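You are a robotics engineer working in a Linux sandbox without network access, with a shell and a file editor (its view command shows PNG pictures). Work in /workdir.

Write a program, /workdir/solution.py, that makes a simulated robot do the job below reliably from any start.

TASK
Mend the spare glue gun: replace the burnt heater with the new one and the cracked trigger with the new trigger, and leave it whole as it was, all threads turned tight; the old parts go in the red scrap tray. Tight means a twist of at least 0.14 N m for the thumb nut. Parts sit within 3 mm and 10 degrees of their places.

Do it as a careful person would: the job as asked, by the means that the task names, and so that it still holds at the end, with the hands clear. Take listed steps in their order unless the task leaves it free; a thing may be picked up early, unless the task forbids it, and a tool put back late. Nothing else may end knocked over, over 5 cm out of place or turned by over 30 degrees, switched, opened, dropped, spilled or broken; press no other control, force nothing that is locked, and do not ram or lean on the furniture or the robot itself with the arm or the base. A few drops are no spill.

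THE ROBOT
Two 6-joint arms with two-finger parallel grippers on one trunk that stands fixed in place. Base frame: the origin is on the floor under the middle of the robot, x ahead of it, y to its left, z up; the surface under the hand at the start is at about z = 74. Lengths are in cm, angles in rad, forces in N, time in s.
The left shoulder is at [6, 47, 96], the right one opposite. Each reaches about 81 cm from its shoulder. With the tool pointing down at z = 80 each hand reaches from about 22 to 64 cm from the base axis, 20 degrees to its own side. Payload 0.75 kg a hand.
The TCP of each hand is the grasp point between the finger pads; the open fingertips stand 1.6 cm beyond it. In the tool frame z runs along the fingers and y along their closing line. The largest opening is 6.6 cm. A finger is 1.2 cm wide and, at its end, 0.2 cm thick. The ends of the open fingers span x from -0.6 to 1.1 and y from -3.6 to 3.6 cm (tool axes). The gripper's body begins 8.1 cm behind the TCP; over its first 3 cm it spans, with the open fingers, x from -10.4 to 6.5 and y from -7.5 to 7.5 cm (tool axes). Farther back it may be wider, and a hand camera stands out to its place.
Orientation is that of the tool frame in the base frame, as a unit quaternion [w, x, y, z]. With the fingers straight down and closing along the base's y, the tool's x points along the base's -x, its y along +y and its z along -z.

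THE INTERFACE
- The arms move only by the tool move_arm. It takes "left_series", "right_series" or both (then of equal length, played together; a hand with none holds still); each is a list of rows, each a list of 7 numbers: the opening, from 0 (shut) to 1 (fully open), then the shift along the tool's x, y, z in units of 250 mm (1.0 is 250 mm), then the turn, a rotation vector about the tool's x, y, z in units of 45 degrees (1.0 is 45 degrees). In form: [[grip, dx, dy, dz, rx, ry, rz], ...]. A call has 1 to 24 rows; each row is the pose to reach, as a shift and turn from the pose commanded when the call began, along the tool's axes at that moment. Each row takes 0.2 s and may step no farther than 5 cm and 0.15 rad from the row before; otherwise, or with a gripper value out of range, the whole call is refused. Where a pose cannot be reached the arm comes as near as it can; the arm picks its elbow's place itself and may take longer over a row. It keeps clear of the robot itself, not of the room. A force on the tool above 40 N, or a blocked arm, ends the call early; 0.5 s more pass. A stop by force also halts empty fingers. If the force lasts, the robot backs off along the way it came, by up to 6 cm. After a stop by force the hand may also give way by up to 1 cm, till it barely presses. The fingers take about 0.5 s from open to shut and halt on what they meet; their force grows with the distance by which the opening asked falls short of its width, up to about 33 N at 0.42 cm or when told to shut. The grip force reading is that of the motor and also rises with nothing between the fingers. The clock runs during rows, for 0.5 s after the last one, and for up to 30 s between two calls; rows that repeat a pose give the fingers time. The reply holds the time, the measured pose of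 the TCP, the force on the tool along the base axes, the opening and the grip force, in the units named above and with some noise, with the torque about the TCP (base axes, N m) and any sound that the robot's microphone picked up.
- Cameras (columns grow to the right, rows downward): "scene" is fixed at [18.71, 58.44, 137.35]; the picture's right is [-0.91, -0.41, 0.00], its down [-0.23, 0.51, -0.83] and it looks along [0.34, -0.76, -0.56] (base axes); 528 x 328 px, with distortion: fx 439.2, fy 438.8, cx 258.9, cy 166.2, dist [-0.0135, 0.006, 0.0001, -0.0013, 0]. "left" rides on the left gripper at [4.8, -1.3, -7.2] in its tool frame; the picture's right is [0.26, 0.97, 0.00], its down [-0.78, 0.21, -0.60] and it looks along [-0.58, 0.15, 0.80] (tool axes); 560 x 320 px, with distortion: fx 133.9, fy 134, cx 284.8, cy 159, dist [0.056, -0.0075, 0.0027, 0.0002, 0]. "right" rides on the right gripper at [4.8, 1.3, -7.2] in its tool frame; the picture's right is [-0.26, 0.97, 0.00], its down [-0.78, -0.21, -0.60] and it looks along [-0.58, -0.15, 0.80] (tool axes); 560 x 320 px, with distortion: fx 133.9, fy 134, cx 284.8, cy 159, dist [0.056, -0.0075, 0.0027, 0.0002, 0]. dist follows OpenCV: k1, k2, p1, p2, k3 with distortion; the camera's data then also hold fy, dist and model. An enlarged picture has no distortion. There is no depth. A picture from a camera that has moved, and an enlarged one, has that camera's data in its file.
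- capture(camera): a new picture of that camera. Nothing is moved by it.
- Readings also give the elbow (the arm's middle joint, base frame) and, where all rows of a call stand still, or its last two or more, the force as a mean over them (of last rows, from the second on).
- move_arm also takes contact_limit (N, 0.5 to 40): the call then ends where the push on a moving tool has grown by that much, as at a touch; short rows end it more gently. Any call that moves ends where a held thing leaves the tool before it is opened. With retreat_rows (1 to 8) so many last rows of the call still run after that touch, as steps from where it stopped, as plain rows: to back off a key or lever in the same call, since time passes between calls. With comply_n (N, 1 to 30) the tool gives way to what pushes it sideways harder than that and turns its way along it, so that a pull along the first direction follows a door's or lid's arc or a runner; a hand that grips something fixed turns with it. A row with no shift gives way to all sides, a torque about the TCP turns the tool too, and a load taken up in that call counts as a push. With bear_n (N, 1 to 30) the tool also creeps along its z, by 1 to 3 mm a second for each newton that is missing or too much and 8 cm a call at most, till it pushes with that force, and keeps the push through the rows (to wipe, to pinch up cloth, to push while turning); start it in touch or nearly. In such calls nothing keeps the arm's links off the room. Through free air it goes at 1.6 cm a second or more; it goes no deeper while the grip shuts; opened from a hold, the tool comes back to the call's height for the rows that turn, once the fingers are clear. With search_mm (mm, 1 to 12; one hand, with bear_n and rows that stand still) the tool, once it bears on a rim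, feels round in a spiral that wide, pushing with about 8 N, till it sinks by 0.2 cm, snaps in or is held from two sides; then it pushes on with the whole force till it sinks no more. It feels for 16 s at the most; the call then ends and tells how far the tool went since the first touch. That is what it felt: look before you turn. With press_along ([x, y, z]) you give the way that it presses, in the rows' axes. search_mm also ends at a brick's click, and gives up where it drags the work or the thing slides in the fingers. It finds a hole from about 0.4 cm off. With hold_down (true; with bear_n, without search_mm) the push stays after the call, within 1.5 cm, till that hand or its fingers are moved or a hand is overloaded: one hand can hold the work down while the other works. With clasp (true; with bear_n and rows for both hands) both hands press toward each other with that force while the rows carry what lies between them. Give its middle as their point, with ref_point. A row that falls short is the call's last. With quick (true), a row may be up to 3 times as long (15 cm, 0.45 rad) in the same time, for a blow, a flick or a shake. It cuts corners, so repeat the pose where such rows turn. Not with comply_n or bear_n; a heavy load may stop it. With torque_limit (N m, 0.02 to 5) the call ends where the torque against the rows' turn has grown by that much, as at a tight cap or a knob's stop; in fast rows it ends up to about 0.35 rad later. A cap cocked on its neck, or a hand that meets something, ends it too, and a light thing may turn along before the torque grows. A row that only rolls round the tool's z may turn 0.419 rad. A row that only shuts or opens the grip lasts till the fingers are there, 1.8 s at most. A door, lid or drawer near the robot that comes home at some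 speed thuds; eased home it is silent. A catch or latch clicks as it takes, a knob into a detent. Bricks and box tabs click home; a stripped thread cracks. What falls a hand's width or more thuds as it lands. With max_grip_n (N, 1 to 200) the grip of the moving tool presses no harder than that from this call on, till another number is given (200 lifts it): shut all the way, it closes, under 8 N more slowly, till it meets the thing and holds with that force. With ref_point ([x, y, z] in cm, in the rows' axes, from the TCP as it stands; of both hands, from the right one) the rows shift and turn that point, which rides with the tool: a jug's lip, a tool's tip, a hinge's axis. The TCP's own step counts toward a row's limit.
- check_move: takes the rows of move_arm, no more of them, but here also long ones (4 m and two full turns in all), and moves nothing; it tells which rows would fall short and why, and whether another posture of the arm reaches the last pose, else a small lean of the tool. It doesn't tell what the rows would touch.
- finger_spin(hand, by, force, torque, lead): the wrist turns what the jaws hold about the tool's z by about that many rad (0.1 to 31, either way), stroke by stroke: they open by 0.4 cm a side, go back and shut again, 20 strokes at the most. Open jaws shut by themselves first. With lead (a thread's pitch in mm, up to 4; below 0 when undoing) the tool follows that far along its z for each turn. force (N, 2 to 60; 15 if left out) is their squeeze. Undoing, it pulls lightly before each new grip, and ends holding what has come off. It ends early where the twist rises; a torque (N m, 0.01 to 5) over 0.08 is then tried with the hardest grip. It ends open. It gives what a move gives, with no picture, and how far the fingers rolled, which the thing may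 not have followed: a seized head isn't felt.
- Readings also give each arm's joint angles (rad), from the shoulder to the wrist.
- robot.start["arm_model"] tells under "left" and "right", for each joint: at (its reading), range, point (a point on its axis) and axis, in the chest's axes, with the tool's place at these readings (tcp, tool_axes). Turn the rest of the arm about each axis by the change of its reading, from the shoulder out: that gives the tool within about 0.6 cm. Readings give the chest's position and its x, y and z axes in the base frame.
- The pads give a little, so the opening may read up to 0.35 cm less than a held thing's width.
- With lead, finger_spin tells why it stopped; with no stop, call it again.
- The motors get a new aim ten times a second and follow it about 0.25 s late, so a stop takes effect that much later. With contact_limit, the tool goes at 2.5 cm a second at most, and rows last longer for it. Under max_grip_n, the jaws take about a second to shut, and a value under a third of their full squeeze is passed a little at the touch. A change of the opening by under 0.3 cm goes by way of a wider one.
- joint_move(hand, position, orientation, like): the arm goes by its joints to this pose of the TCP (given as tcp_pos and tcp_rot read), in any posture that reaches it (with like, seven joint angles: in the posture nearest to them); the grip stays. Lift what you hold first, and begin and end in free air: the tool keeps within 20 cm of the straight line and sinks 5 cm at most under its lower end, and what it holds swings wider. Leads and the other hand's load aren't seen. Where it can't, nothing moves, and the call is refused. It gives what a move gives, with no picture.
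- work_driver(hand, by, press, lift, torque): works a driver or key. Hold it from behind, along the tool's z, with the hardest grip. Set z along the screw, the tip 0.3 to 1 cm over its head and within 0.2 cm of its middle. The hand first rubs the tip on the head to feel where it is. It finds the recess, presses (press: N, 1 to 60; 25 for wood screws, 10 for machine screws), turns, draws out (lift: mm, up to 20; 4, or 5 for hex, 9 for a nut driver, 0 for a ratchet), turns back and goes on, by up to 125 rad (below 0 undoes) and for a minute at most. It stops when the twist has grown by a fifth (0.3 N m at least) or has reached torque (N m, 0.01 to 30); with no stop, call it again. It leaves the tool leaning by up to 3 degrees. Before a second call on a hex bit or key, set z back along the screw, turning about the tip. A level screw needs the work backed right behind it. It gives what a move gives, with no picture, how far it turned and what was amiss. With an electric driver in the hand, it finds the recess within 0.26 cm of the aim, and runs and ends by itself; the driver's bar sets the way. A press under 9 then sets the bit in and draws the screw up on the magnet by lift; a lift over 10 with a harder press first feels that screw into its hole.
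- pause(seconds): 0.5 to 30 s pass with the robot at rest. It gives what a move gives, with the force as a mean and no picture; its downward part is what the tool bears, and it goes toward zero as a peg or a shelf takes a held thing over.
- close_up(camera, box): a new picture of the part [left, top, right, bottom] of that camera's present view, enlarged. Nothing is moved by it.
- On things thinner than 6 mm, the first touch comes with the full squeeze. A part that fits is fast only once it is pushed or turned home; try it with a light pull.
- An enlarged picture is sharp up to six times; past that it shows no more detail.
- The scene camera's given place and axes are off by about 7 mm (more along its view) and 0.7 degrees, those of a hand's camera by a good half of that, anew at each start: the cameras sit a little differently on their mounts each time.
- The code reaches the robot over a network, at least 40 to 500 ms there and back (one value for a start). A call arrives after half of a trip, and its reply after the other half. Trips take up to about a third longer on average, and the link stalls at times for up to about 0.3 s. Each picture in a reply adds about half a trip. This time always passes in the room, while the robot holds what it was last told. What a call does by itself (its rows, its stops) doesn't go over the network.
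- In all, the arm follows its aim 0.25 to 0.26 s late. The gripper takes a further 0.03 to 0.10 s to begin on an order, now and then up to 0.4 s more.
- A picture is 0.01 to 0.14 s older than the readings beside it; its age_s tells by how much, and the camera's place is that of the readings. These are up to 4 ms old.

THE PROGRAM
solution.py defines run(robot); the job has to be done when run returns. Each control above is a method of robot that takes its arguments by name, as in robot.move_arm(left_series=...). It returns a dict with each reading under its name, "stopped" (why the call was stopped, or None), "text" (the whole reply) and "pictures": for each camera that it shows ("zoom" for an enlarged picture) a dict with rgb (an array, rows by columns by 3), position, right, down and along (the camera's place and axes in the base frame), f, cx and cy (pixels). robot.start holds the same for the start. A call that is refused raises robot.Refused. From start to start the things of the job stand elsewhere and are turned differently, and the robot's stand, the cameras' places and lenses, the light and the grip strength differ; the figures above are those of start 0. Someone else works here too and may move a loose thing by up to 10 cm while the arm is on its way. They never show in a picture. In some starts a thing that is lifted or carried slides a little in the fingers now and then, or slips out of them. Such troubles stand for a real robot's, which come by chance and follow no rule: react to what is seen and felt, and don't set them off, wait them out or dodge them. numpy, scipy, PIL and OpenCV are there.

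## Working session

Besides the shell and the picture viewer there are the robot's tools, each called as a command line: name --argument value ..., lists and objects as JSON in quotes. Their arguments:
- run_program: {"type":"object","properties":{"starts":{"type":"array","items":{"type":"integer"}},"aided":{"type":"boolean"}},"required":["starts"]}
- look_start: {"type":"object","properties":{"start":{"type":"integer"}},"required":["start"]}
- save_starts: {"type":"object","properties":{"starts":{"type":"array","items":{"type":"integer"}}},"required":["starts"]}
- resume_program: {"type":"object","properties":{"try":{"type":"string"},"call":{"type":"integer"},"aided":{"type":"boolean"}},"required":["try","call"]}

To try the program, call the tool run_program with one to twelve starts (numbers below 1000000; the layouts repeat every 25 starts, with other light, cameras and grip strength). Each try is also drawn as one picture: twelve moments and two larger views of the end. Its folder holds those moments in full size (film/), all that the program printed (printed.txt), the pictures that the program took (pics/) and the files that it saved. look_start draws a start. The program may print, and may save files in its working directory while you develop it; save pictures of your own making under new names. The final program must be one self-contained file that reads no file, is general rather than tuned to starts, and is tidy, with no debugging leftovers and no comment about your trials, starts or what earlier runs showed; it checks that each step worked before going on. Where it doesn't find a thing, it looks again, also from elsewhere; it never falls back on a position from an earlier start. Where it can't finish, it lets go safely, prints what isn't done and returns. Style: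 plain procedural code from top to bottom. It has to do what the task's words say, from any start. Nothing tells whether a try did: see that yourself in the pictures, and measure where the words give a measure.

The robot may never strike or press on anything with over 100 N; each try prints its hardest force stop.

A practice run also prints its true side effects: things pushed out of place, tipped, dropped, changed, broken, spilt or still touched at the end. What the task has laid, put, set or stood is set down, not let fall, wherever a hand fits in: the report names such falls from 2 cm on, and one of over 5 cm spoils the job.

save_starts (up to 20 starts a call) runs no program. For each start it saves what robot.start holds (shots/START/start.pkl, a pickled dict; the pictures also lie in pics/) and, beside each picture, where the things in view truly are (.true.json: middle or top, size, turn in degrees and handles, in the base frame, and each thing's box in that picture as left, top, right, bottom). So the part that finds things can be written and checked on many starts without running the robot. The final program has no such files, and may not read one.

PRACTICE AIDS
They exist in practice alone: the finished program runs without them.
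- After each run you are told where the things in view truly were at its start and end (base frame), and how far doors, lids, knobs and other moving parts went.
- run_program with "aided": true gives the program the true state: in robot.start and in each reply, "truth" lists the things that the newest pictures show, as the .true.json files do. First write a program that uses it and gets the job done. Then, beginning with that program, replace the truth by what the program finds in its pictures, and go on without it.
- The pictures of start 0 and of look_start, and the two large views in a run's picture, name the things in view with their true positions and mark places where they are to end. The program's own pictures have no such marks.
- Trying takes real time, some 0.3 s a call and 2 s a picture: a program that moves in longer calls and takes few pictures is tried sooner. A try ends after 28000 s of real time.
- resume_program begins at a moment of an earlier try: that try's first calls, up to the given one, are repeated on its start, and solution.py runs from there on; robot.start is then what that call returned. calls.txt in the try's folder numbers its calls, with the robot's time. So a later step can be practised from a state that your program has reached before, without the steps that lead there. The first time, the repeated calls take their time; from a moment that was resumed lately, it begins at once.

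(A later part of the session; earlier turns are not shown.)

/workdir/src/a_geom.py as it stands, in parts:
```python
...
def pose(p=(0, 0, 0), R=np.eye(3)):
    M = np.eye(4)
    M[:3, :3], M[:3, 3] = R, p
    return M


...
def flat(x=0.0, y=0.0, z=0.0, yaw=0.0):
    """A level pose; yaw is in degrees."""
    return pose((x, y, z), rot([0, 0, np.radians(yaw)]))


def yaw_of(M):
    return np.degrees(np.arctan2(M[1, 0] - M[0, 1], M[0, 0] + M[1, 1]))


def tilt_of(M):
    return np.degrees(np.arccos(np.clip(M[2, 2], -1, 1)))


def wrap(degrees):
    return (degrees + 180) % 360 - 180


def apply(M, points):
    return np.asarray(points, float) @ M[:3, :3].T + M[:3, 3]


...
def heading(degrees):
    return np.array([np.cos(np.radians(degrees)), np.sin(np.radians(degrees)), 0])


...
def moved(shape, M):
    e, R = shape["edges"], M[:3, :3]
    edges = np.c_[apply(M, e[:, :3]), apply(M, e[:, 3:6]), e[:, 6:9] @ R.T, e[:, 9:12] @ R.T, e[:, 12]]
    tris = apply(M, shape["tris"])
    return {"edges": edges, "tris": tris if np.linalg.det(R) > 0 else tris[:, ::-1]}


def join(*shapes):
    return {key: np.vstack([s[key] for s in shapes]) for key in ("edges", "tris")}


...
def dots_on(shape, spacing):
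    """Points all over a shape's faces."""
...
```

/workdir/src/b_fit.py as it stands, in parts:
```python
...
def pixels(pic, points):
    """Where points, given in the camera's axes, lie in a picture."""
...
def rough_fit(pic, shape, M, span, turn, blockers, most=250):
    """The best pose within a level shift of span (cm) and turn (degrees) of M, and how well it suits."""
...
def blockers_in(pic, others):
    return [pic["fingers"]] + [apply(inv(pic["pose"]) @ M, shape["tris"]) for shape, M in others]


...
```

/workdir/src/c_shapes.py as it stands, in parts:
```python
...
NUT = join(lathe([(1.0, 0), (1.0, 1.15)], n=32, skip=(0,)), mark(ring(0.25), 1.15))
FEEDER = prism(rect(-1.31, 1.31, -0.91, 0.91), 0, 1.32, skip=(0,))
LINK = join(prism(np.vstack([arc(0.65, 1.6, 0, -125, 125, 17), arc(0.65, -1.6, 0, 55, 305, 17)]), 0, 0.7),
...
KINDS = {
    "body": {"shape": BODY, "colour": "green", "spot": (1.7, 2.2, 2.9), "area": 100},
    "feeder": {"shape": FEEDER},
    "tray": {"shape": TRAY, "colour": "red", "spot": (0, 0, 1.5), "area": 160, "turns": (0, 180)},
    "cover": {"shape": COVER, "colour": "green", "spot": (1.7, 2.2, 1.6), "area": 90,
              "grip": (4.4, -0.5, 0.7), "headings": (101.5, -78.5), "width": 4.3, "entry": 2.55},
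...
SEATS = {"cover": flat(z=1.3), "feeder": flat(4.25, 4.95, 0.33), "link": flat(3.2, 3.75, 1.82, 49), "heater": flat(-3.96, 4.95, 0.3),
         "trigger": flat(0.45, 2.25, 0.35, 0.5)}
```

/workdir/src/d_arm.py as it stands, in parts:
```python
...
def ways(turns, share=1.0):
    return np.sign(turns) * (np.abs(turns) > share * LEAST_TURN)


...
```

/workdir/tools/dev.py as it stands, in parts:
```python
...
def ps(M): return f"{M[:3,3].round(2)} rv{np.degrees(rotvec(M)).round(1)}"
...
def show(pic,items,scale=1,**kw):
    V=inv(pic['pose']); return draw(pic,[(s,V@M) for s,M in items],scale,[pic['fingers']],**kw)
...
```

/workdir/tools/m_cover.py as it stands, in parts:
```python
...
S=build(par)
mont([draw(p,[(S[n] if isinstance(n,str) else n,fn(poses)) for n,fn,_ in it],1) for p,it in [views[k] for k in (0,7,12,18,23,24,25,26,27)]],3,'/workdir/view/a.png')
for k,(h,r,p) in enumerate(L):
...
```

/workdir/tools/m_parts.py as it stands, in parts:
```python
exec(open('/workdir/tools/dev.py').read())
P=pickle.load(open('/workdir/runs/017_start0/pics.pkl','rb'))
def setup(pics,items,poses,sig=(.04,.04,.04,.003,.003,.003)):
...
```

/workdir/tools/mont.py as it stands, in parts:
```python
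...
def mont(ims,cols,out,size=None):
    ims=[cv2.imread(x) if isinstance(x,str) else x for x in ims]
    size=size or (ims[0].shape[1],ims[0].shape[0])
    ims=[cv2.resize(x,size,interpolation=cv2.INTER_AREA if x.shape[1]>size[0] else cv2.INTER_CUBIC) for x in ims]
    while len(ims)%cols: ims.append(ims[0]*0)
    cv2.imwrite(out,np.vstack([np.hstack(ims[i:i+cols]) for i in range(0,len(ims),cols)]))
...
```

run_program --starts '[1,4,5,8,9,11,12,14,20,21,23,13]' --aided true

```text
start 1: the program ran to its end; ended at 28 s after 22 calls; force stops 0; side effects: none; picture: runs/018_start1/film.png
truly, at the start (base frame, cm): new heater middle [52.1, -20.8, 76.2], turned 36.0 degrees; new trigger middle [54.4, -2.9, 76.2], turned -179.0 degrees; glue gun cover middle [43.2, -0.7, 77.3], turned -90.0 degrees; thumb nut middle [49.4, -1.5, 78.7], turned -90.0 degrees; thumb nut middle [38.8, -6.2, 78.7], turned -90.0 degrees; burnt heater middle [48.2, 4.4, 76.5], turned -90.0 degrees; cracked trigger middle [43.2, -1.6, 76.4], turned -90.0 degrees; red scrap tray top [36.5, -22.9, 75.6], turned 154.0 degrees; red scrap tray middle [36.5, -22.9, 76.4], turned -26.0 degrees; glue gun body middle [43.2, -0.8, 77.1], turned -90.0 degrees; beige project board middle [40.5, 0.0, 75.0], turned -90.0 degrees
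truly, at the end (base frame, cm): new heater middle [52.1, -20.8, 76.2], turned 36.0 degrees; new trigger middle [54.4, -2.9, 76.2], turned -179.0 degrees; glue gun cover middle [43.2, -0.7, 77.3], turned -90.0 degrees; thumb nut middle [49.4, -1.5, 78.7], turned -90.0 degrees; thumb nut middle [38.8, -6.2, 78.7], turned -90.0 degrees; burnt heater middle [48.2, 4.4, 76.5], turned -90.0 degrees; cracked trigger middle [43.2, -1.6, 76.4], turned -90.0 degrees; red scrap tray top [36.5, -22.9, 75.6], turned 154.0 degrees; glue gun body middle [43.2, -0.8, 77.1], turned -90.0 degrees; beige project board middle [40.5, 0.0, 75.0], turned -90.0 degrees; red scrap tray middle [36.5, -22.9, 76.4], turned -26.0 degrees; glue gun leaflet middle [72.5, 0.7, 87.3], turned -88.0 degrees
True

start 4: the program ran to its end; ended at 32 s after 22 calls; force stops 0; side effects: none; picture: runs/018_start4/film.png
truly, at the start (base frame, cm): new heater middle [47.4, -28.4, 76.2], turned -101.0 degrees; new trigger middle [48.1, -39.6, 76.2], turned 5.0 degrees; glue gun cover middle [43.2, -5.7, 77.3], turned -90.0 degrees; thumb nut middle [49.4, -6.5, 78.7], turned -90.0 degrees; thumb nut middle [38.8, -11.2, 78.7], turned -90.0 degrees; burnt heater middle [48.2, -0.6, 76.5], turned -90.0 degrees; cracked trigger middle [43.2, -6.6, 76.4], turned -90.0 degrees; red scrap tray top [36.3, -29.5, 75.6], turned 79.0 degrees; beige project board middle [40.5, -5.0, 75.0], turned -90.0 degrees; glue gun body middle [43.2, -5.8, 77.1], turned -90.0 degrees; red scrap tray middle [36.3, -29.5, 76.4], turned -101.0 degrees; glue gun leaflet middle [72.5, -7.0, 87.3], turned -98.0 degrees
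truly, at the end (base frame, cm): new heater middle [47.4, -28.4, 76.2], turned -101.0 degrees; new trigger middle [48.1, -39.6, 76.2], turned 5.0 degrees; glue gun cover middle [43.2, -5.7, 77.3], turned -90.0 degrees; thumb nut middle [49.4, -6.5, 78.7], turned -90.0 degrees; thumb nut middle [38.8, -11.2, 78.7], turned -90.0 degrees; burnt heater middle [48.2, -0.6, 76.5], turned -90.0 degrees; cracked trigger middle [43.2, -6.6, 76.4], turned -90.0 degrees; red scrap tray top [36.3, -29.5, 75.6], turned 79.0 degrees; red scrap tray middle [36.3, -29.5, 76.4], turned -101.0 degrees; glue gun body middle [43.2, -5.8, 77.1], turned -90.0 degrees; beige project board middle [40.5, -5.0, 75.0], turned -90.0 degrees; glue gun leaflet middle [72.5, -7.0, 87.3], turned -98.0 degrees; blue club t-shirt middle [92.0, -46.2, 77.7]
True

start 5: the program ran to its end; ended at 26 s after 22 calls; force stops 0; side effects: none; picture: runs/018_start5/film.png
truly, at the start (base frame, cm): new heater middle [60.0, -25.2, 76.2], turned 92.0 degrees; new trigger middle [48.9, -19.0, 76.2], turned -29.0 degrees; glue gun cover middle [48.2, -5.7, 77.3], turned -90.0 degrees; thumb nut middle [54.4, -6.5, 78.7], turned -90.0 degrees; thumb nut middle [43.8, -11.2, 78.7], turned -90.0 degrees; burnt heater middle [53.2, -0.6, 76.5], turned -90.0 degrees; cracked trigger middle [48.2, -6.6, 76.4], turned -90.0 degrees; red scrap tray top [36.4, -24.0, 75.6], turned 86.0 degrees; red scrap tray middle [36.4, -24.0, 76.4], turned -94.0 degrees; glue gun body middle [48.2, -5.8, 77.1], turned -90.0 degrees; beige project board middle [45.5, -5.0, 75.0], turned -90.0 degrees
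truly, at the end (base frame, cm): new heater middle [60.0, -25.2, 76.2], turned 92.0 degrees; new trigger middle [48.9, -19.0, 76.2], turned -29.0 degrees; glue gun cover middle [48.2, -5.7, 77.3], turned -90.0 degrees; thumb nut middle [54.4, -6.5, 78.7], turned -90.0 degrees; thumb nut middle [43.8, -11.2, 78.7], turned -90.0 degrees; burnt heater middle [53.2, -0.6, 76.5], turned -90.0 degrees; cracked trigger middle [48.2, -6.6, 76.4], turned -90.0 degrees; red scrap tray top [36.4, -24.0, 75.6], turned 86.0 degrees; glue gun body middle [48.2, -5.8, 77.1], turned -90.0 degrees; beige project board middle [45.5, -5.0, 75.0], turned -90.0 degrees; red scrap tray middle [36.4, -24.0, 76.4], turned -94.0 degrees; glue gun leaflet middle [76.6, -0.2, 87.3], turned -83.0 degrees
True

start 8: the program ran to its end; ended at 27 s after 22 calls; force stops 0; side effects: none; picture: runs/018_start8/film.png
truly, at the start (base frame, cm): new heater middle [37.1, -14.4, 76.2], turned 45.0 degrees; new trigger middle [58.3, -28.0, 75.5], turned -91.0 degrees; glue gun cover middle [43.2, -0.7, 77.3], turned -90.0 degrees; thumb nut middle [49.4, -1.5, 78.7], turned -90.0 degrees; thumb nut middle [38.8, -6.2, 78.7], turned -90.0 degrees; burnt heater middle [48.2, 4.4, 76.5], turned -90.0 degrees; cracked trigger middle [43.2, -1.6, 76.4], turned -90.0 degrees; red scrap tray top [33.5, -28.5, 75.6], turned 90.0 degrees; beige project board middle [40.5, 0.0, 75.0], turned -90.0 degrees; red scrap tray middle [33.5, -28.5, 76.4], turned -90.0 degrees; glue gun body middle [43.2, -0.8, 77.1], turned -90.0 degrees; glue gun leaflet middle [72.4, 0.6, 87.3], turned -89.0 degrees
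truly, at the end (base frame, cm): new heater middle [37.1, -14.4, 76.2], turned 45.0 degrees; new trigger middle [58.3, -28.0, 75.5], turned -91.0 degrees; glue gun cover middle [43.2, -0.7, 77.3], turned -90.0 degrees; thumb nut middle [49.4, -1.5, 78.7], turned -90.0 degrees; thumb nut middle [38.8, -6.2, 78.7], turned -90.0 degrees; burnt heater middle [48.2, 4.4, 76.5], turned -90.0 degrees; cracked trigger middle [43.2, -1.6, 76.4], turned -90.0 degrees; red scrap tray top [33.5, -28.5, 75.6], turned 90.0 degrees; red scrap tray middle [33.5, -28.5, 76.4], turned -90.0 degrees; glue gun body middle [43.2, -0.8, 77.1], turned -90.0 degrees; glue gun leaflet middle [72.4, 0.6, 87.3], turned -89.0 degrees; beige project board middle [40.5, 0.0, 75.0], turned -90.0 degrees; blue club t-shirt middle [92.0, -41.2, 77.7]
True

start 9: the program ran to its end; ended at 30 s after 22 calls; force stops 0; side effects: none; picture: runs/018_start9/film.png
truly, at the start (base frame, cm): new heater middle [52.5, 3.2, 76.2], turned 115.0 degrees; new trigger middle [45.4, -4.2, 76.2], turned -157.0 degrees; glue gun cover middle [38.2, 8.8, 77.3], turned -45.0 degrees; thumb nut middle [43.1, 12.7, 78.7], turned -45.0 degrees; thumb nut middle [38.9, 1.8, 78.7], turned -45.0 degrees; burnt heater middle [38.0, 16.0, 76.5], turned -45.0 degrees; cracked trigger middle [38.8, 8.2, 76.4], turned -45.0 degrees; red scrap tray top [61.6, -9.8, 75.6], turned 104.0 degrees; beige project board middle [35.7, 7.4, 75.0], turned -45.0 degrees; glue gun body middle [38.2, 8.8, 77.1], turned -45.0 degrees; red scrap tray middle [61.6, -9.8, 76.4], turned -76.0 degrees; glue gun leaflet middle [64.6, 21.1, 87.3], turned -43.0 degrees
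truly, at the end (base frame, cm): new heater middle [52.5, 3.2, 76.2], turned 115.0 degrees; new trigger middle [45.4, -4.2, 76.2], turned -157.0 degrees; glue gun cover middle [38.2, 8.8, 77.3], turned -45.0 degrees; thumb nut middle [43.1, 12.7, 78.7], turned -45.0 degrees; thumb nut middle [38.9, 1.8, 78.7], turned -45.0 degrees; burnt heater middle [38.0, 16.0, 76.5], turned -45.0 degrees; cracked trigger middle [38.8, 8.2, 76.4], turned -45.0 degrees; red scrap tray top [61.6, -9.8, 75.6], turned 104.0 degrees; glue gun body middle [38.2, 8.8, 77.1], turned -45.0 degrees; beige project board middle [35.7, 7.4, 75.0], turned -45.0 degrees; red scrap tray middle [61.6, -9.8, 76.4], turned -76.0 degrees; glue gun leaflet middle [64.6, 21.1, 87.3], turned -43.0 degrees; green club t-shirt middle [43.0, 72.8, 77.5]
True

start 11: the program ran to its end; ended at 31 s after 22 calls; force stops 0; side effects: none; picture: runs/018_start11/film.png
truly, at the start (base frame, cm): new heater middle [43.4, -11.5, 76.2], turned 80.0 degrees; new trigger middle [48.1, -36.4, 75.0], turned 6.0 degrees; glue gun cover middle [33.2, -5.7, 77.3], turned -90.0 degrees; thumb nut middle [39.4, -6.5, 78.7], turned -90.0 degrees; thumb nut middle [28.8, -11.2, 78.7], turned -90.0 degrees; burnt heater middle [38.2, -0.6, 76.5], turned -90.0 degrees; cracked trigger middle [33.2, -6.6, 76.4], turned -90.0 degrees; red scrap tray top [33.2, -29.4, 75.6], turned -14.0 degrees; red scrap tray middle [33.2, -29.4, 76.4], turned 166.0 degrees; beige project board middle [30.5, -5.0, 75.0], turned -90.0 degrees; glue gun body middle [33.2, -5.8, 77.1], turned -90.0 degrees; glue gun leaflet middle [59.8, 4.8, 87.3], turned -91.0 degrees
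truly, at the end (base frame, cm): new heater middle [43.4, -11.5, 76.2], turned 80.0 degrees; new trigger middle [48.1, -36.4, 75.0], turned 6.0 degrees; stick feeder middle [38.2, -10.0, 76.5], turned -90.0 degrees; glue gun cover middle [33.2, -5.7, 77.3], turned -90.0 degrees; thumb nut middle [39.4, -6.5, 78.7], turned -90.0 degrees; thumb nut middle [28.8, -11.2, 78.7], turned -90.0 degrees; burnt heater middle [38.2, -0.6, 76.5], turned -90.0 degrees; cracked trigger middle [33.2, -6.6, 76.4], turned -90.0 degrees; red scrap tray top [33.2, -29.4, 75.6], turned -14.0 degrees; red scrap tray middle [33.2, -29.4, 76.4], turned 166.0 degrees; glue gun body middle [33.2, -5.8, 77.1], turned -90.0 degrees; blue club t-shirt middle [82.0, -46.2, 77.7]; beige project board middle [30.5, -5.0, 75.0], turned -90.0 degrees; glue gun leaflet middle [59.8, 4.8, 87.3], turned -91.0 degrees
True

start 12: the program ran to its end; ended at 25 s after 22 calls; force stops 0; side effects: none; picture: runs/018_start12/film.png
truly, at the start (base frame, cm): new heater middle [46.3, -21.3, 76.2], turned -109.0 degrees; new trigger middle [57.9, -29.2, 75.6], turned -172.0 degrees; glue gun cover middle [43.2, -0.7, 77.3], turned -90.0 degrees; thumb nut middle [49.4, -1.5, 78.7], turned -90.0 degrees; thumb nut middle [38.8, -6.2, 78.7], turned -90.0 degrees; cracked trigger middle [43.2, -1.6, 76.4], turned -90.0 degrees; red scrap tray top [32.8, -24.1, 75.6], turned 80.0 degrees; beige project board middle [40.5, 0.0, 75.0], turned -90.0 degrees; red scrap tray middle [32.8, -24.1, 76.4], turned -100.0 degrees; glue gun body middle [43.2, -0.8, 77.1], turned -90.0 degrees; glue gun leaflet middle [72.1, 0.2, 87.3], turned -81.0 degrees
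truly, at the end (base frame, cm): new heater middle [46.3, -21.3, 76.2], turned -109.0 degrees; new trigger middle [57.9, -29.2, 75.6], turned -172.0 degrees; glue gun cover middle [43.2, -0.7, 77.3], turned -90.0 degrees; thumb nut middle [49.4, -1.5, 78.7], turned -90.0 degrees; thumb nut middle [38.8, -6.2, 78.7], turned -90.0 degrees; burnt heater middle [48.2, 4.4, 76.5], turned -90.0 degrees; cracked trigger middle [43.2, -1.6, 76.4], turned -90.0 degrees; red scrap tray top [32.8, -24.1, 75.6], turned 80.0 degrees; red scrap tray middle [32.8, -24.1, 76.4], turned -100.0 degrees; glue gun leaflet middle [72.1, 0.2, 87.3], turned -81.0 degrees; glue gun body middle [43.2, -0.8, 77.1], turned -90.0 degrees; blue club t-shirt middle [92.0, -41.2, 77.7]; beige project board middle [40.5, 0.0, 75.0], turned -90.0 degrees
True

start 14: the program ran to its end; ended at 25 s after 22 calls; force stops 0; side effects: none; picture: runs/018_start14/film.png
truly, at the start (base frame, cm): new heater middle [45.8, -34.3, 76.2], turned 179.0 degrees; new trigger middle [49.6, -27.8, 76.2], turned -171.0 degrees; glue gun cover middle [38.2, -0.7, 77.3], turned -90.0 degrees; thumb nut middle [44.4, -1.5, 78.7], turned -90.0 degrees; thumb nut middle [33.8, -6.2, 78.7], turned -90.0 degrees; burnt heater middle [43.2, 4.4, 76.5], turned -90.0 degrees; cracked trigger middle [38.2, -1.6, 76.4], turned -90.0 degrees; red scrap tray top [34.1, -19.6, 75.6], turned 105.0 degrees; beige project board middle [35.5, 0.0, 75.0], turned -90.0 degrees; glue gun body middle [38.2, -0.8, 77.1], turned -90.0 degrees; red scrap tray middle [34.1, -19.6, 76.4], turned -75.0 degrees; glue gun leaflet middle [66.1, -5.8, 87.3], turned -99.0 degrees
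truly, at the end (base frame, cm): new heater middle [45.8, -34.3, 76.2], turned 179.0 degrees; new trigger middle [49.6, -27.8, 76.2], turned -171.0 degrees; glue gun cover middle [38.2, -0.7, 77.3], turned -90.0 degrees; thumb nut middle [44.4, -1.5, 78.7], turned -90.0 degrees; thumb nut middle [33.8, -6.2, 78.7], turned -90.0 degrees; burnt heater middle [43.2, 4.4, 76.5], turned -90.0 degrees; cracked trigger middle [38.2, -1.6, 76.4], turned -90.0 degrees; red scrap tray top [34.1, -19.6, 75.6], turned 105.0 degrees; red scrap tray middle [34.1, -19.6, 76.4], turned -75.0 degrees; glue gun leaflet middle [66.1, -5.8, 87.3], turned -99.0 degrees; glue gun body middle [38.2, -0.8, 77.1], turned -90.0 degrees; beige project board middle [35.5, 0.0, 75.0], turned -90.0 degrees; blue club t-shirt middle [87.0, -41.2, 77.7]
True

start 20: the program ran to its end; ended at 36 s after 22 calls; force stops 0; side effects: none; picture: runs/018_start20/film.png
truly, at the start (base frame, cm): new heater middle [59.4, -29.0, 75.4], turned 138.0 degrees; new trigger middle [48.2, -13.7, 76.2], turned -55.0 degrees; glue gun cover middle [43.2, -0.7, 77.3], turned -90.0 degrees; thumb nut middle [49.4, -1.5, 78.7], turned -90.0 degrees; thumb nut middle [38.8, -6.2, 78.7], turned -90.0 degrees; cracked trigger middle [43.2, -1.6, 76.4], turned -90.0 degrees; red scrap tray top [33.5, -28.5, 75.6], turned 90.0 degrees; red scrap tray middle [33.5, -28.5, 76.4], turned -90.0 degrees; beige project board middle [40.5, 0.0, 75.0], turned -90.0 degrees; glue gun body middle [43.2, -0.8, 77.1], turned -90.0 degrees
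truly, at the end (base frame, cm): new heater middle [59.4, -29.0, 75.4], turned 138.0 degrees; new trigger middle [48.2, -13.7, 76.2], turned -55.0 degrees; glue gun cover middle [43.2, -0.7, 77.3], turned -90.0 degrees; thumb nut middle [49.4, -1.5, 78.7], turned -90.0 degrees; thumb nut middle [38.8, -6.2, 78.7], turned -90.0 degrees; burnt heater middle [48.2, 4.4, 76.5], turned -90.0 degrees; cracked trigger middle [43.2, -1.6, 76.4], turned -90.0 degrees; red scrap tray top [33.5, -28.5, 75.6], turned 90.0 degrees; glue gun body middle [43.2, -0.8, 77.1], turned -90.0 degrees; beige project board middle [40.5, 0.0, 75.0], turned -90.0 degrees; red scrap tray middle [33.5, -28.5, 76.4], turned -90.0 degrees; glue gun leaflet middle [71.6, 4.4, 87.3], turned -93.0 degrees
True

start 21: the program ran to its end; ended at 32 s after 22 calls; force stops 0; side effects: none; picture: runs/018_start21/film.png
truly, at the start (base frame, cm): new heater middle [29.6, -7.4, 76.2], turned -115.0 degrees; new trigger middle [42.8, -15.6, 76.2], turned 11.0 degrees; glue gun cover middle [43.2, -0.7, 77.3], turned -90.0 degrees; thumb nut middle [49.4, -1.5, 78.7], turned -90.0 degrees; thumb nut middle [38.8, -6.2, 78.7], turned -90.0 degrees; burnt heater middle [48.2, 4.4, 76.5], turned -90.0 degrees; cracked trigger middle [43.2, -1.6, 76.4], turned -90.0 degrees; red scrap tray top [33.5, -28.5, 75.6], turned 90.0 degrees; red scrap tray middle [33.5, -28.5, 76.4], turned -90.0 degrees; glue gun body middle [43.2, -0.8, 77.1], turned -90.0 degrees; beige project board middle [40.5, 0.0, 75.0], turned -90.0 degrees; glue gun leaflet middle [72.8, -5.6, 87.3], turned -85.0 degrees
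truly, at the end (base frame, cm): new heater middle [29.6, -7.4, 76.2], turned -115.0 degrees; new trigger middle [42.8, -15.6, 76.2], turned 11.0 degrees; glue gun cover middle [43.2, -0.7, 77.3], turned -90.0 degrees; thumb nut middle [49.4, -1.5, 78.7], turned -90.0 degrees; thumb nut middle [38.8, -6.2, 78.7], turned -90.0 degrees; burnt heater middle [48.2, 4.4, 76.5], turned -90.0 degrees; cracked trigger middle [43.2, -1.6, 76.4], turned -90.0 degrees; red scrap tray top [33.5, -28.5, 75.6], turned 90.0 degrees; glue gun body middle [43.2, -0.8, 77.1], turned -90.0 degrees; beige project board middle [40.5, 0.0, 75.0], turned -90.0 degrees; red scrap tray middle [33.5, -28.5, 76.4], turned -90.0 degrees; glue gun leaflet middle [72.8, -5.6, 87.3], turned -85.0 degrees
True

start 23: the program ran to its end; ended at 27 s after 22 calls; force stops 0; side effects: none; picture: runs/018_start23/film.png
truly, at the start (base frame, cm): new heater middle [51.0, -30.6, 76.2], turned 81.0 degrees; new trigger middle [41.9, -13.8, 76.2], turned 85.0 degrees; glue gun cover middle [43.2, -0.7, 77.3], turned -90.0 degrees; thumb nut middle [49.4, -1.5, 78.7], turned -90.0 degrees; thumb nut middle [38.8, -6.2, 78.7], turned -90.0 degrees; burnt heater middle [48.2, 4.4, 76.5], turned -90.0 degrees; cracked trigger middle [43.2, -1.6, 76.4], turned -90.0 degrees; red scrap tray top [33.5, -28.5, 75.6], turned 90.0 degrees; red scrap tray middle [33.5, -28.5, 76.4], turned -90.0 degrees; beige project board middle [40.5, 0.0, 75.0], turned -90.0 degrees; glue gun body middle [43.2, -0.8, 77.1], turned -90.0 degrees; glue gun leaflet middle [70.3, -3.8, 87.3], turned -88.0 degrees
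truly, at the end (base frame, cm): new heater middle [51.0, -30.6, 76.2], turned 81.0 degrees; new trigger middle [41.9, -13.8, 76.2], turned 85.0 degrees; glue gun cover middle [43.2, -0.7, 77.3], turned -90.0 degrees; thumb nut middle [49.4, -1.5, 78.7], turned -90.0 degrees; thumb nut middle [38.8, -6.2, 78.7], turned -90.0 degrees; burnt heater middle [48.2, 4.4, 76.5], turned -90.0 degrees; cracked trigger middle [43.2, -1.6, 76.4], turned -90.0 degrees; red scrap tray top [33.5, -28.5, 75.6], turned 90.0 degrees; glue gun body middle [43.2, -0.8, 77.1], turned -90.0 degrees; beige project board middle [40.5, 0.0, 75.0], turned -90.0 degrees; red scrap tray middle [33.5, -28.5, 76.4], turned -90.0 degrees; glue gun leaflet middle [70.3, -3.8, 87.3], turned -88.0 degrees
True

start 13: the program ran to its end; ended at 30 s after 22 calls; force stops 0; side effects: none; picture: runs/018_start13/film.png
truly, at the start (base frame, cm): new heater middle [32.5, -11.4, 76.2], turned -83.0 degrees; new trigger middle [54.3, 5.6, 76.2], turned -175.0 degrees; glue gun cover middle [43.2, -0.7, 77.3], turned -90.0 degrees; thumb nut middle [49.4, -1.5, 78.7], turned -90.0 degrees; thumb nut middle [38.8, -6.2, 78.7], turned -90.0 degrees; cracked trigger middle [43.2, -1.6, 76.4], turned -90.0 degrees; red scrap tray top [33.5, -28.5, 75.6], turned 90.0 degrees; red scrap tray middle [33.5, -28.5, 76.4], turned -90.0 degrees; beige project board middle [40.5, 0.0, 75.0], turned -90.0 degrees; glue gun body middle [43.2, -0.8, 77.1], turned -90.0 degrees; glue gun leaflet middle [71.9, -2.9, 87.3], turned -88.0 degrees
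truly, at the end (base frame, cm): new heater middle [32.5, -11.4, 76.2], turned -83.0 degrees; new trigger middle [54.3, 5.6, 76.2], turned -175.0 degrees; glue gun cover middle [43.2, -0.7, 77.3], turned -90.0 degrees; thumb nut middle [49.4, -1.5, 78.7], turned -90.0 degrees; thumb nut middle [38.8, -6.2, 78.7], turned -90.0 degrees; cracked trigger middle [43.2, -1.6, 76.4], turned -90.0 degrees; red scrap tray top [33.5, -28.5, 75.6], turned 90.0 degrees; glue gun body middle [43.2, -0.8, 77.1], turned -90.0 degrees; beige project board middle [40.5, 0.0, 75.0], turned -90.0 degrees; glue gun leaflet middle [71.9, -2.9, 87.3], turned -88.0 degrees; red scrap tray middle [33.5, -28.5, 76.4], turned -90.0 degrees
True
```

```bash
cd /workdir && cat > src/e_see.py <<'E'
# ---------------------------------------------------------------- things and where they are

# Colours, as ranges of red, blue and light against the bench's beige (logarithms).
COLOURS = {"green": ((-9, -0.35), (-9, 9), (-1.3, 9)), "red": ((0.4, 9), (-0.3, 9), (-9, 9)), "orange": ((0.22, 0.9), (-9, -0.13), (-9, 9)),
           "brass": ((-0.15, 0.3), (-9, -0.2), (-9, 9)), "dark": ((-0.3, 0.35), (-0.2, 9), (-9, -0.5))}
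SEEN = 0.45
ON_BENCH = (0.5, 0.5, 0.15, 0.3, 0.3, 5)
ANYHOW = (0.5, 0.5, 0.5, 10, 10, 10)


def new_thing(job, name, kind, on=None, seat=None, **more):
    """A thing of the job. One that is on another moves with it; one without a pose has not been found yet."""
    thing = {"turns": (0,), **KINDS[kind], "name": name, "kind": kind, "on": on, "lost": on is None, **more}
    thing["pose"] = None if on is None else on["pose"] @ (SEATS[kind] if seat is None else seat)
    thing["dots"] = dots_on(thing["shape"], 0.35)
    job["things"].append(thing)
    return thing


def middle_of(thing, M=None):
    return apply(thing["pose"] if M is None else M, (thing["dots"].min(0) + thing["dots"].max(0)) / 2)


def shift(job, thing, M):
    for other in job["things"]:
        if other["on"] is thing:
            other["pose"] = M @ inv(thing["pose"]) @ other["pose"]
    thing["pose"] = M


def known(job, *but):
    return [thing for thing in job["things"] if not thing["lost"] and not any(thing is other for other in but)]


def outside_of(job, thing):
    """The shape that a thing shows, and the things near it that may hide it. The gun's body shows together with its cover."""
    lids = [other for other in known(job) if other["on"] is thing and other["kind"] == "cover"]
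    shape = join(thing["shape"], *[moved(lid["shape"], inv(thing["pose"]) @ lid["pose"]) for lid in lids])
    near = [other for other in known(job, thing, *lids) if thing["pose"] is not None and norm(middle_of(other) - middle_of(thing)) < 16]
    return shape, [(other["shape"], other["pose"]) for other in near]


def refit(job, pics, thing, spread, span=0.0, turn=0.0, reach=9):
    """Corrects a thing's pose by the pictures, if they show it. Returns how well they do."""
    shape, others = outside_of(job, thing)
    M, score = fit(pics, shape, thing["pose"], spread, span, turn, others, reach)
    if score > SEEN:
        shift(job, thing, M)
    return score


def hues(pic):
    if "hues" not in pic:
        r, g, b = np.moveaxis(np.log(cv2.GaussianBlur(pic["rgb"].astype(np.float32), (0, 0), 1.0) + 4), 2, 0)
        values = np.dstack([r - g, b - g, g])
        beige = (g > np.percentile(g, 40)) & (r - g > -0.1) & (r - g < 0.45) & (b - g < 0)
        pic["hues"] = values - np.median(values[beige] if beige.any() else values[0], axis=0)
    return pic["hues"]


def coloured(pic, colour):
    """Which pixels have a colour, the fingers aside."""
    low, high = np.array(COLOURS[colour]).T
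    mask = ((hues(pic) > low) & (hues(pic) < high)).all(2).astype(np.uint8)
    for corners in np.clip(pixels(pic, pic["fingers"]), -4000, 4000).astype(np.int32):
        cv2.fillConvexPoly(mask, corners, 0)
    return cv2.morphologyEx(mask, cv2.MORPH_OPEN, np.ones((3, 3), np.uint8))


def on_plane(pic, uv, height):
    rays = np.c_[(uv - (pic["cx"], pic["cy"])) / pic["f"], np.ones(len(uv))] @ pic["pose"][:3, :3].T
    return pic["pose"][:3, 3] + rays * (height - pic["pose"][2, 3]) / np.minimum(rays[:, 2:], -0.2)


def patches(job, pic, thing):
    """The middles of the patches of a thing's colour and size in a picture, likeliest first."""
    count, labels = cv2.connectedComponents(coloured(pic, thing["colour"]))
    found = []
    for label in np.flatnonzero(np.bincount(labels.ravel())[1:] > 30) + 1:
        points = on_plane(pic, np.argwhere(labels == label)[:, ::-1], job["floor"] + thing["spot"][2])
        depth = apply(inv(pic["pose"]), points)[:, 2]
        areas = depth ** 3 / pic["f"] ** 2 / (pic["pose"][2, 3] - points[:, 2])
        size = np.log(areas.sum() / thing["area"])
        if -1.0 < size < 1.0:
            found.append((abs(size), np.average(points, 0, areas)))
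    return [point for _, point in sorted(found, key=lambda patch: patch[0])[:3]]


def search(job, pic, thing, points, slopes=(np.zeros(3),)):
    """The pose that suits a picture best, with the thing's spot near one of the points, turned anyhow and sloping in one of these ways."""
    shape = GUN if thing["kind"] == "body" else thing["shape"]
    blockers, tries = blockers_in(pic, []), []
    span = 2.0 if thing["area"] > 50 else 1.2
    for point in points:
        for slope in slopes:
            for yaw in range(0, 360 // len(thing["turns"]), 24):
                M = flat(*point, yaw) @ pose(R=rot(np.radians(slope))) @ pose(-np.array(thing["spot"]))
                tries.append(rough_fit(pic, shape, M, span, 12, blockers, 70))
    spread = ANYHOW if len(slopes) > 1 else (0.5, 0.5, 0.8, 2, 2, 5)
    tries = [fit([pic], shape, M, spread) for M, _ in sorted(tries, key=lambda t: -t[1])[:2 + len(slopes)]]
    return max(tries, key=lambda t: t[1], default=(None, 0.0))
E
sed -i 's/^FEEDER = /GUN = join(BODY, moved(COVER, pose((0, 0, 1.3))), *[moved(NUT, pose((*stud, 2.92))) for stud in STUDS])\nFEEDER = /' src/c_shapes.py
cat > tools/t_search.py <<'E'
exec(open('/workdir/tools/dev.py').read())
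from multiprocessing import Pool
cv2.setNumThreads(1)
def one(d):
    P=pickle.load(open(d+'/pics.pkl','rb')); tr=pickle.load(open(d+'/state.pkl','rb'))
    job={'things':[],'floor':75.2}; out=[os.path.basename(d)]
    for name,kind,tn in (('gun','body','glue gun body'),('tray','tray','red scrap tray'),('new heater','heater','new heater'),('new trigger','trigger','new trigger')):
        th=new_thing(job,name,kind); s=''; t=time.time()
        for p in P:
            if p.get('tag') not in('survey',name): continue
            pts=patches(job,p,th)
            if not pts: s+=' -'; continue
            M,sc=search(job,p,th,pts)
            e=norm(middle_of(th,M)[:2]-tr[tn]['centre'][:2]); ey=wrap(yaw_of(M)-tr[tn]['yaw'])
            if kind=='tray': ey=wrap(4*ey)/4
            s+=f" {sc:.2f}"+('' if e<4 and abs(ey)<12 else '!' if e<4 else 'X')
        out.append(f'{kind[:4]}{s} ({time.time()-t:.0f}s)')
    return ' |'.join(out)
with Pool(6) as p:
    for r in p.imap(one,sorted(glob.glob('/workdir/runs/018*'))): print(r)
E
nproc; OMP_NUM_THREADS=1 OPENBLAS_NUM_THREADS=1 python3 tools/t_search.py
```

```text
2
018_start1 |body 0.90 - - 0.75 - - (8s) |tray - 0.73 - - 0.77 - (5s) |heat 0.79 - 0.75 0.76 0.66 0.32X 0.86 0.90 (13s) |trig 0.78 - 0.75 0.83 - - 0.75 0.69 (9s)
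018_start11 |body 0.89 0.28 - - 0.86 - (13s) |tray - 0.89 - - - - (3s) |heat 0.70 - 0.47 0.76 0.32X - 0.72 0.82 (14s) |trig - 0.61 0.61 - - 0.68 0.67 0.64 (9s)
018_start12 |body 0.88 - - 0.83 - - (8s) |tray - 0.95 - - - - (3s) |heat - 0.75 - - - 0.82 0.67 0.87 (12s) |trig - - 0.51 - - 0.48 0.39! 0.45 (6s)
018_start13 |body 0.79 - - 0.75 - - (8s) |tray - 0.80 - - - - (3s) |heat - 0.69 - - 0.74 - 0.73 0.72 (12s) |trig 0.55X - - 0.58 - - 0.57 0.49 (7s)
018_start14 |body 0.73 - - 0.79 0.42 - (12s) |tray - 0.73 - - 0.65 - (5s) |heat - 0.66 - - - 0.78 0.82 0.83 (9s) |trig - 0.70 0.65 - - 0.73 0.76 0.72 (8s)
018_start20 |body 0.83 - - 0.71 - - (8s) |tray - 0.80 - - - - (3s) |heat - - 0.39 - - 0.38X 0.42X 0.52 (13s) |trig 0.77 0.26! 0.85 0.68 0.72 - 0.68 0.78 (13s)
018_start21 |body 0.84 - - 0.73 - - (9s) |tray - 0.95 - - - - (4s) |heat - 0.76 - - 0.84 0.42X 0.73 0.87 (13s) |trig 0.74 0.82 - - 0.80 - 0.68 0.72 (9s)
018_start23 |body 0.85 - - 0.74 - - (9s) |tray - 0.92 - - - - (3s) |heat - 0.55 0.80 - - - 0.80 0.71 (10s) |trig 0.70 0.83 - - 0.73 - 0.76 0.78 (9s)
018_start4 |body 0.84 - 0.28 0.81 0.48 - (17s) |tray - 0.85 - - - - (3s) |heat - 0.60 - - - 0.68 0.74 0.80 (8s) |trig - 0.86 - - - 0.86 0.66 0.74 (4s)
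018_start5 |body 0.78 - 0.35 0.85 0.24X - (16s) |tray - 0.88 - - 0.16X - (5s) |heat 0.65! - 0.70 - - - 0.72 0.70 (9s) |trig 0.86 0.79 0.80 0.89 0.81 0.84 0.88 0.77 (4s)
018_start8 |body 0.85 - - 0.80 - - (9s) |tray - 0.53 - - - - (2s) |heat 0.83 0.78 - - 0.76 - 0.74 0.86 (11s) |trig - - 0.50! - - 0.38! 0.45! 0.56! (5s)
018_start9 |body 0.52 - - 0.52 - - (8s) |tray 0.52 - 0.63 0.61 - - (5s) |heat 0.71 - - 0.67 0.57X - 0.72 0.36 (10s) |trig 0.86 - 0.31 0.83 - 0.33X 0.85 0.83 (5s)
```

```bash
cd /workdir && cat > /tmp/v4.py <<'E'
exec(open('/workdir/tools/dev.py').read())
ims=[]
SL=[np.zeros(3)]+[25*heading(a) for a in (0,90,180,270)]
for s,k,kind,sl in ((8,8,'trigger',[(0,90,0),(0,-90,0)]),(8,9,'trigger',[(0,90,0),(0,-90,0)]),(12,8,'trigger',SL),(12,9,'trigger',SL),(20,6,'heater',SL),(20,7,'heater',SL),(9,0,'body',0),(9,7,'heater',0),(9,4,'heater',0),(13,0,'trigger',0),(5,0,'heater',0),(8,1,'tray',0)):
    p=pickle.load(open(f'/workdir/runs/018_start{s}/pics.pkl','rb'))[k+1]
    job={'things':[],'floor':75.2}; th=new_thing(job,kind,kind); t=time.time()
    M,sc=search(job,p,th,patches(job,p,th),*([sl] if sl else []))
    print(s,k,ps(M),round(tilt_of(M)),round(sc,2),round(time.time()-t,1))
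    ims.append(show(p,[(GUN if kind=='body' else th['shape'],M)],spacing=6))
mont(ims,3,'/workdir/view/a.png')
E
python3 /tmp/v4.py
```

```text
8 8 [ 56.78 -30.16  75.37] rv[129.7  -4.  122.3] 93 0.77 1.2
8 9 [ 56.86 -30.28  75.65] rv[-124.2    4.4 -129.2] 88 0.77 1.2
12 8 [ 57.95 -31.26  74.23] rv[ -43.3    3.8 -168.8] 29 0.73 2.4
12 9 [ 57.99 -31.21  74.2 ] rv[ -35.8    2.4 -169.7] 24 0.83 2.5
20 6 [ 58.16 -28.36  74.7 ] rv[ 19.4  31.1 133.3] 29 0.72 3.4
20 7 [ 58.28 -28.31  74.54] rv[ 19.7  30.8 133.1] 29 0.8 2.8
9 0 [37.26  6.72 75.12] rv[  1.9   1.5 -43.3] 2 0.52 1.1
9 7 [51.5   2.62 74.77] rv[  1.7   0.4 113.4] 1 0.36 0.9
9 4 [ 57.15 -14.29  75.16] rv[ -0.1  -0.1 -95.4] 0 0.57 0.3
13 0 [54.84  2.12 75.43] rv[ -0.1   0.2 -51. ] 0 0.55 0.2
5 0 [ 60.75 -24.62  75.2 ] rv[  0.1  -0.1 107.4] 0 0.65 0.3
8 1 [ 33.47 -28.41  76.06] rv[-0.3  2.1 -1.2] 2 0.53 0.7
```

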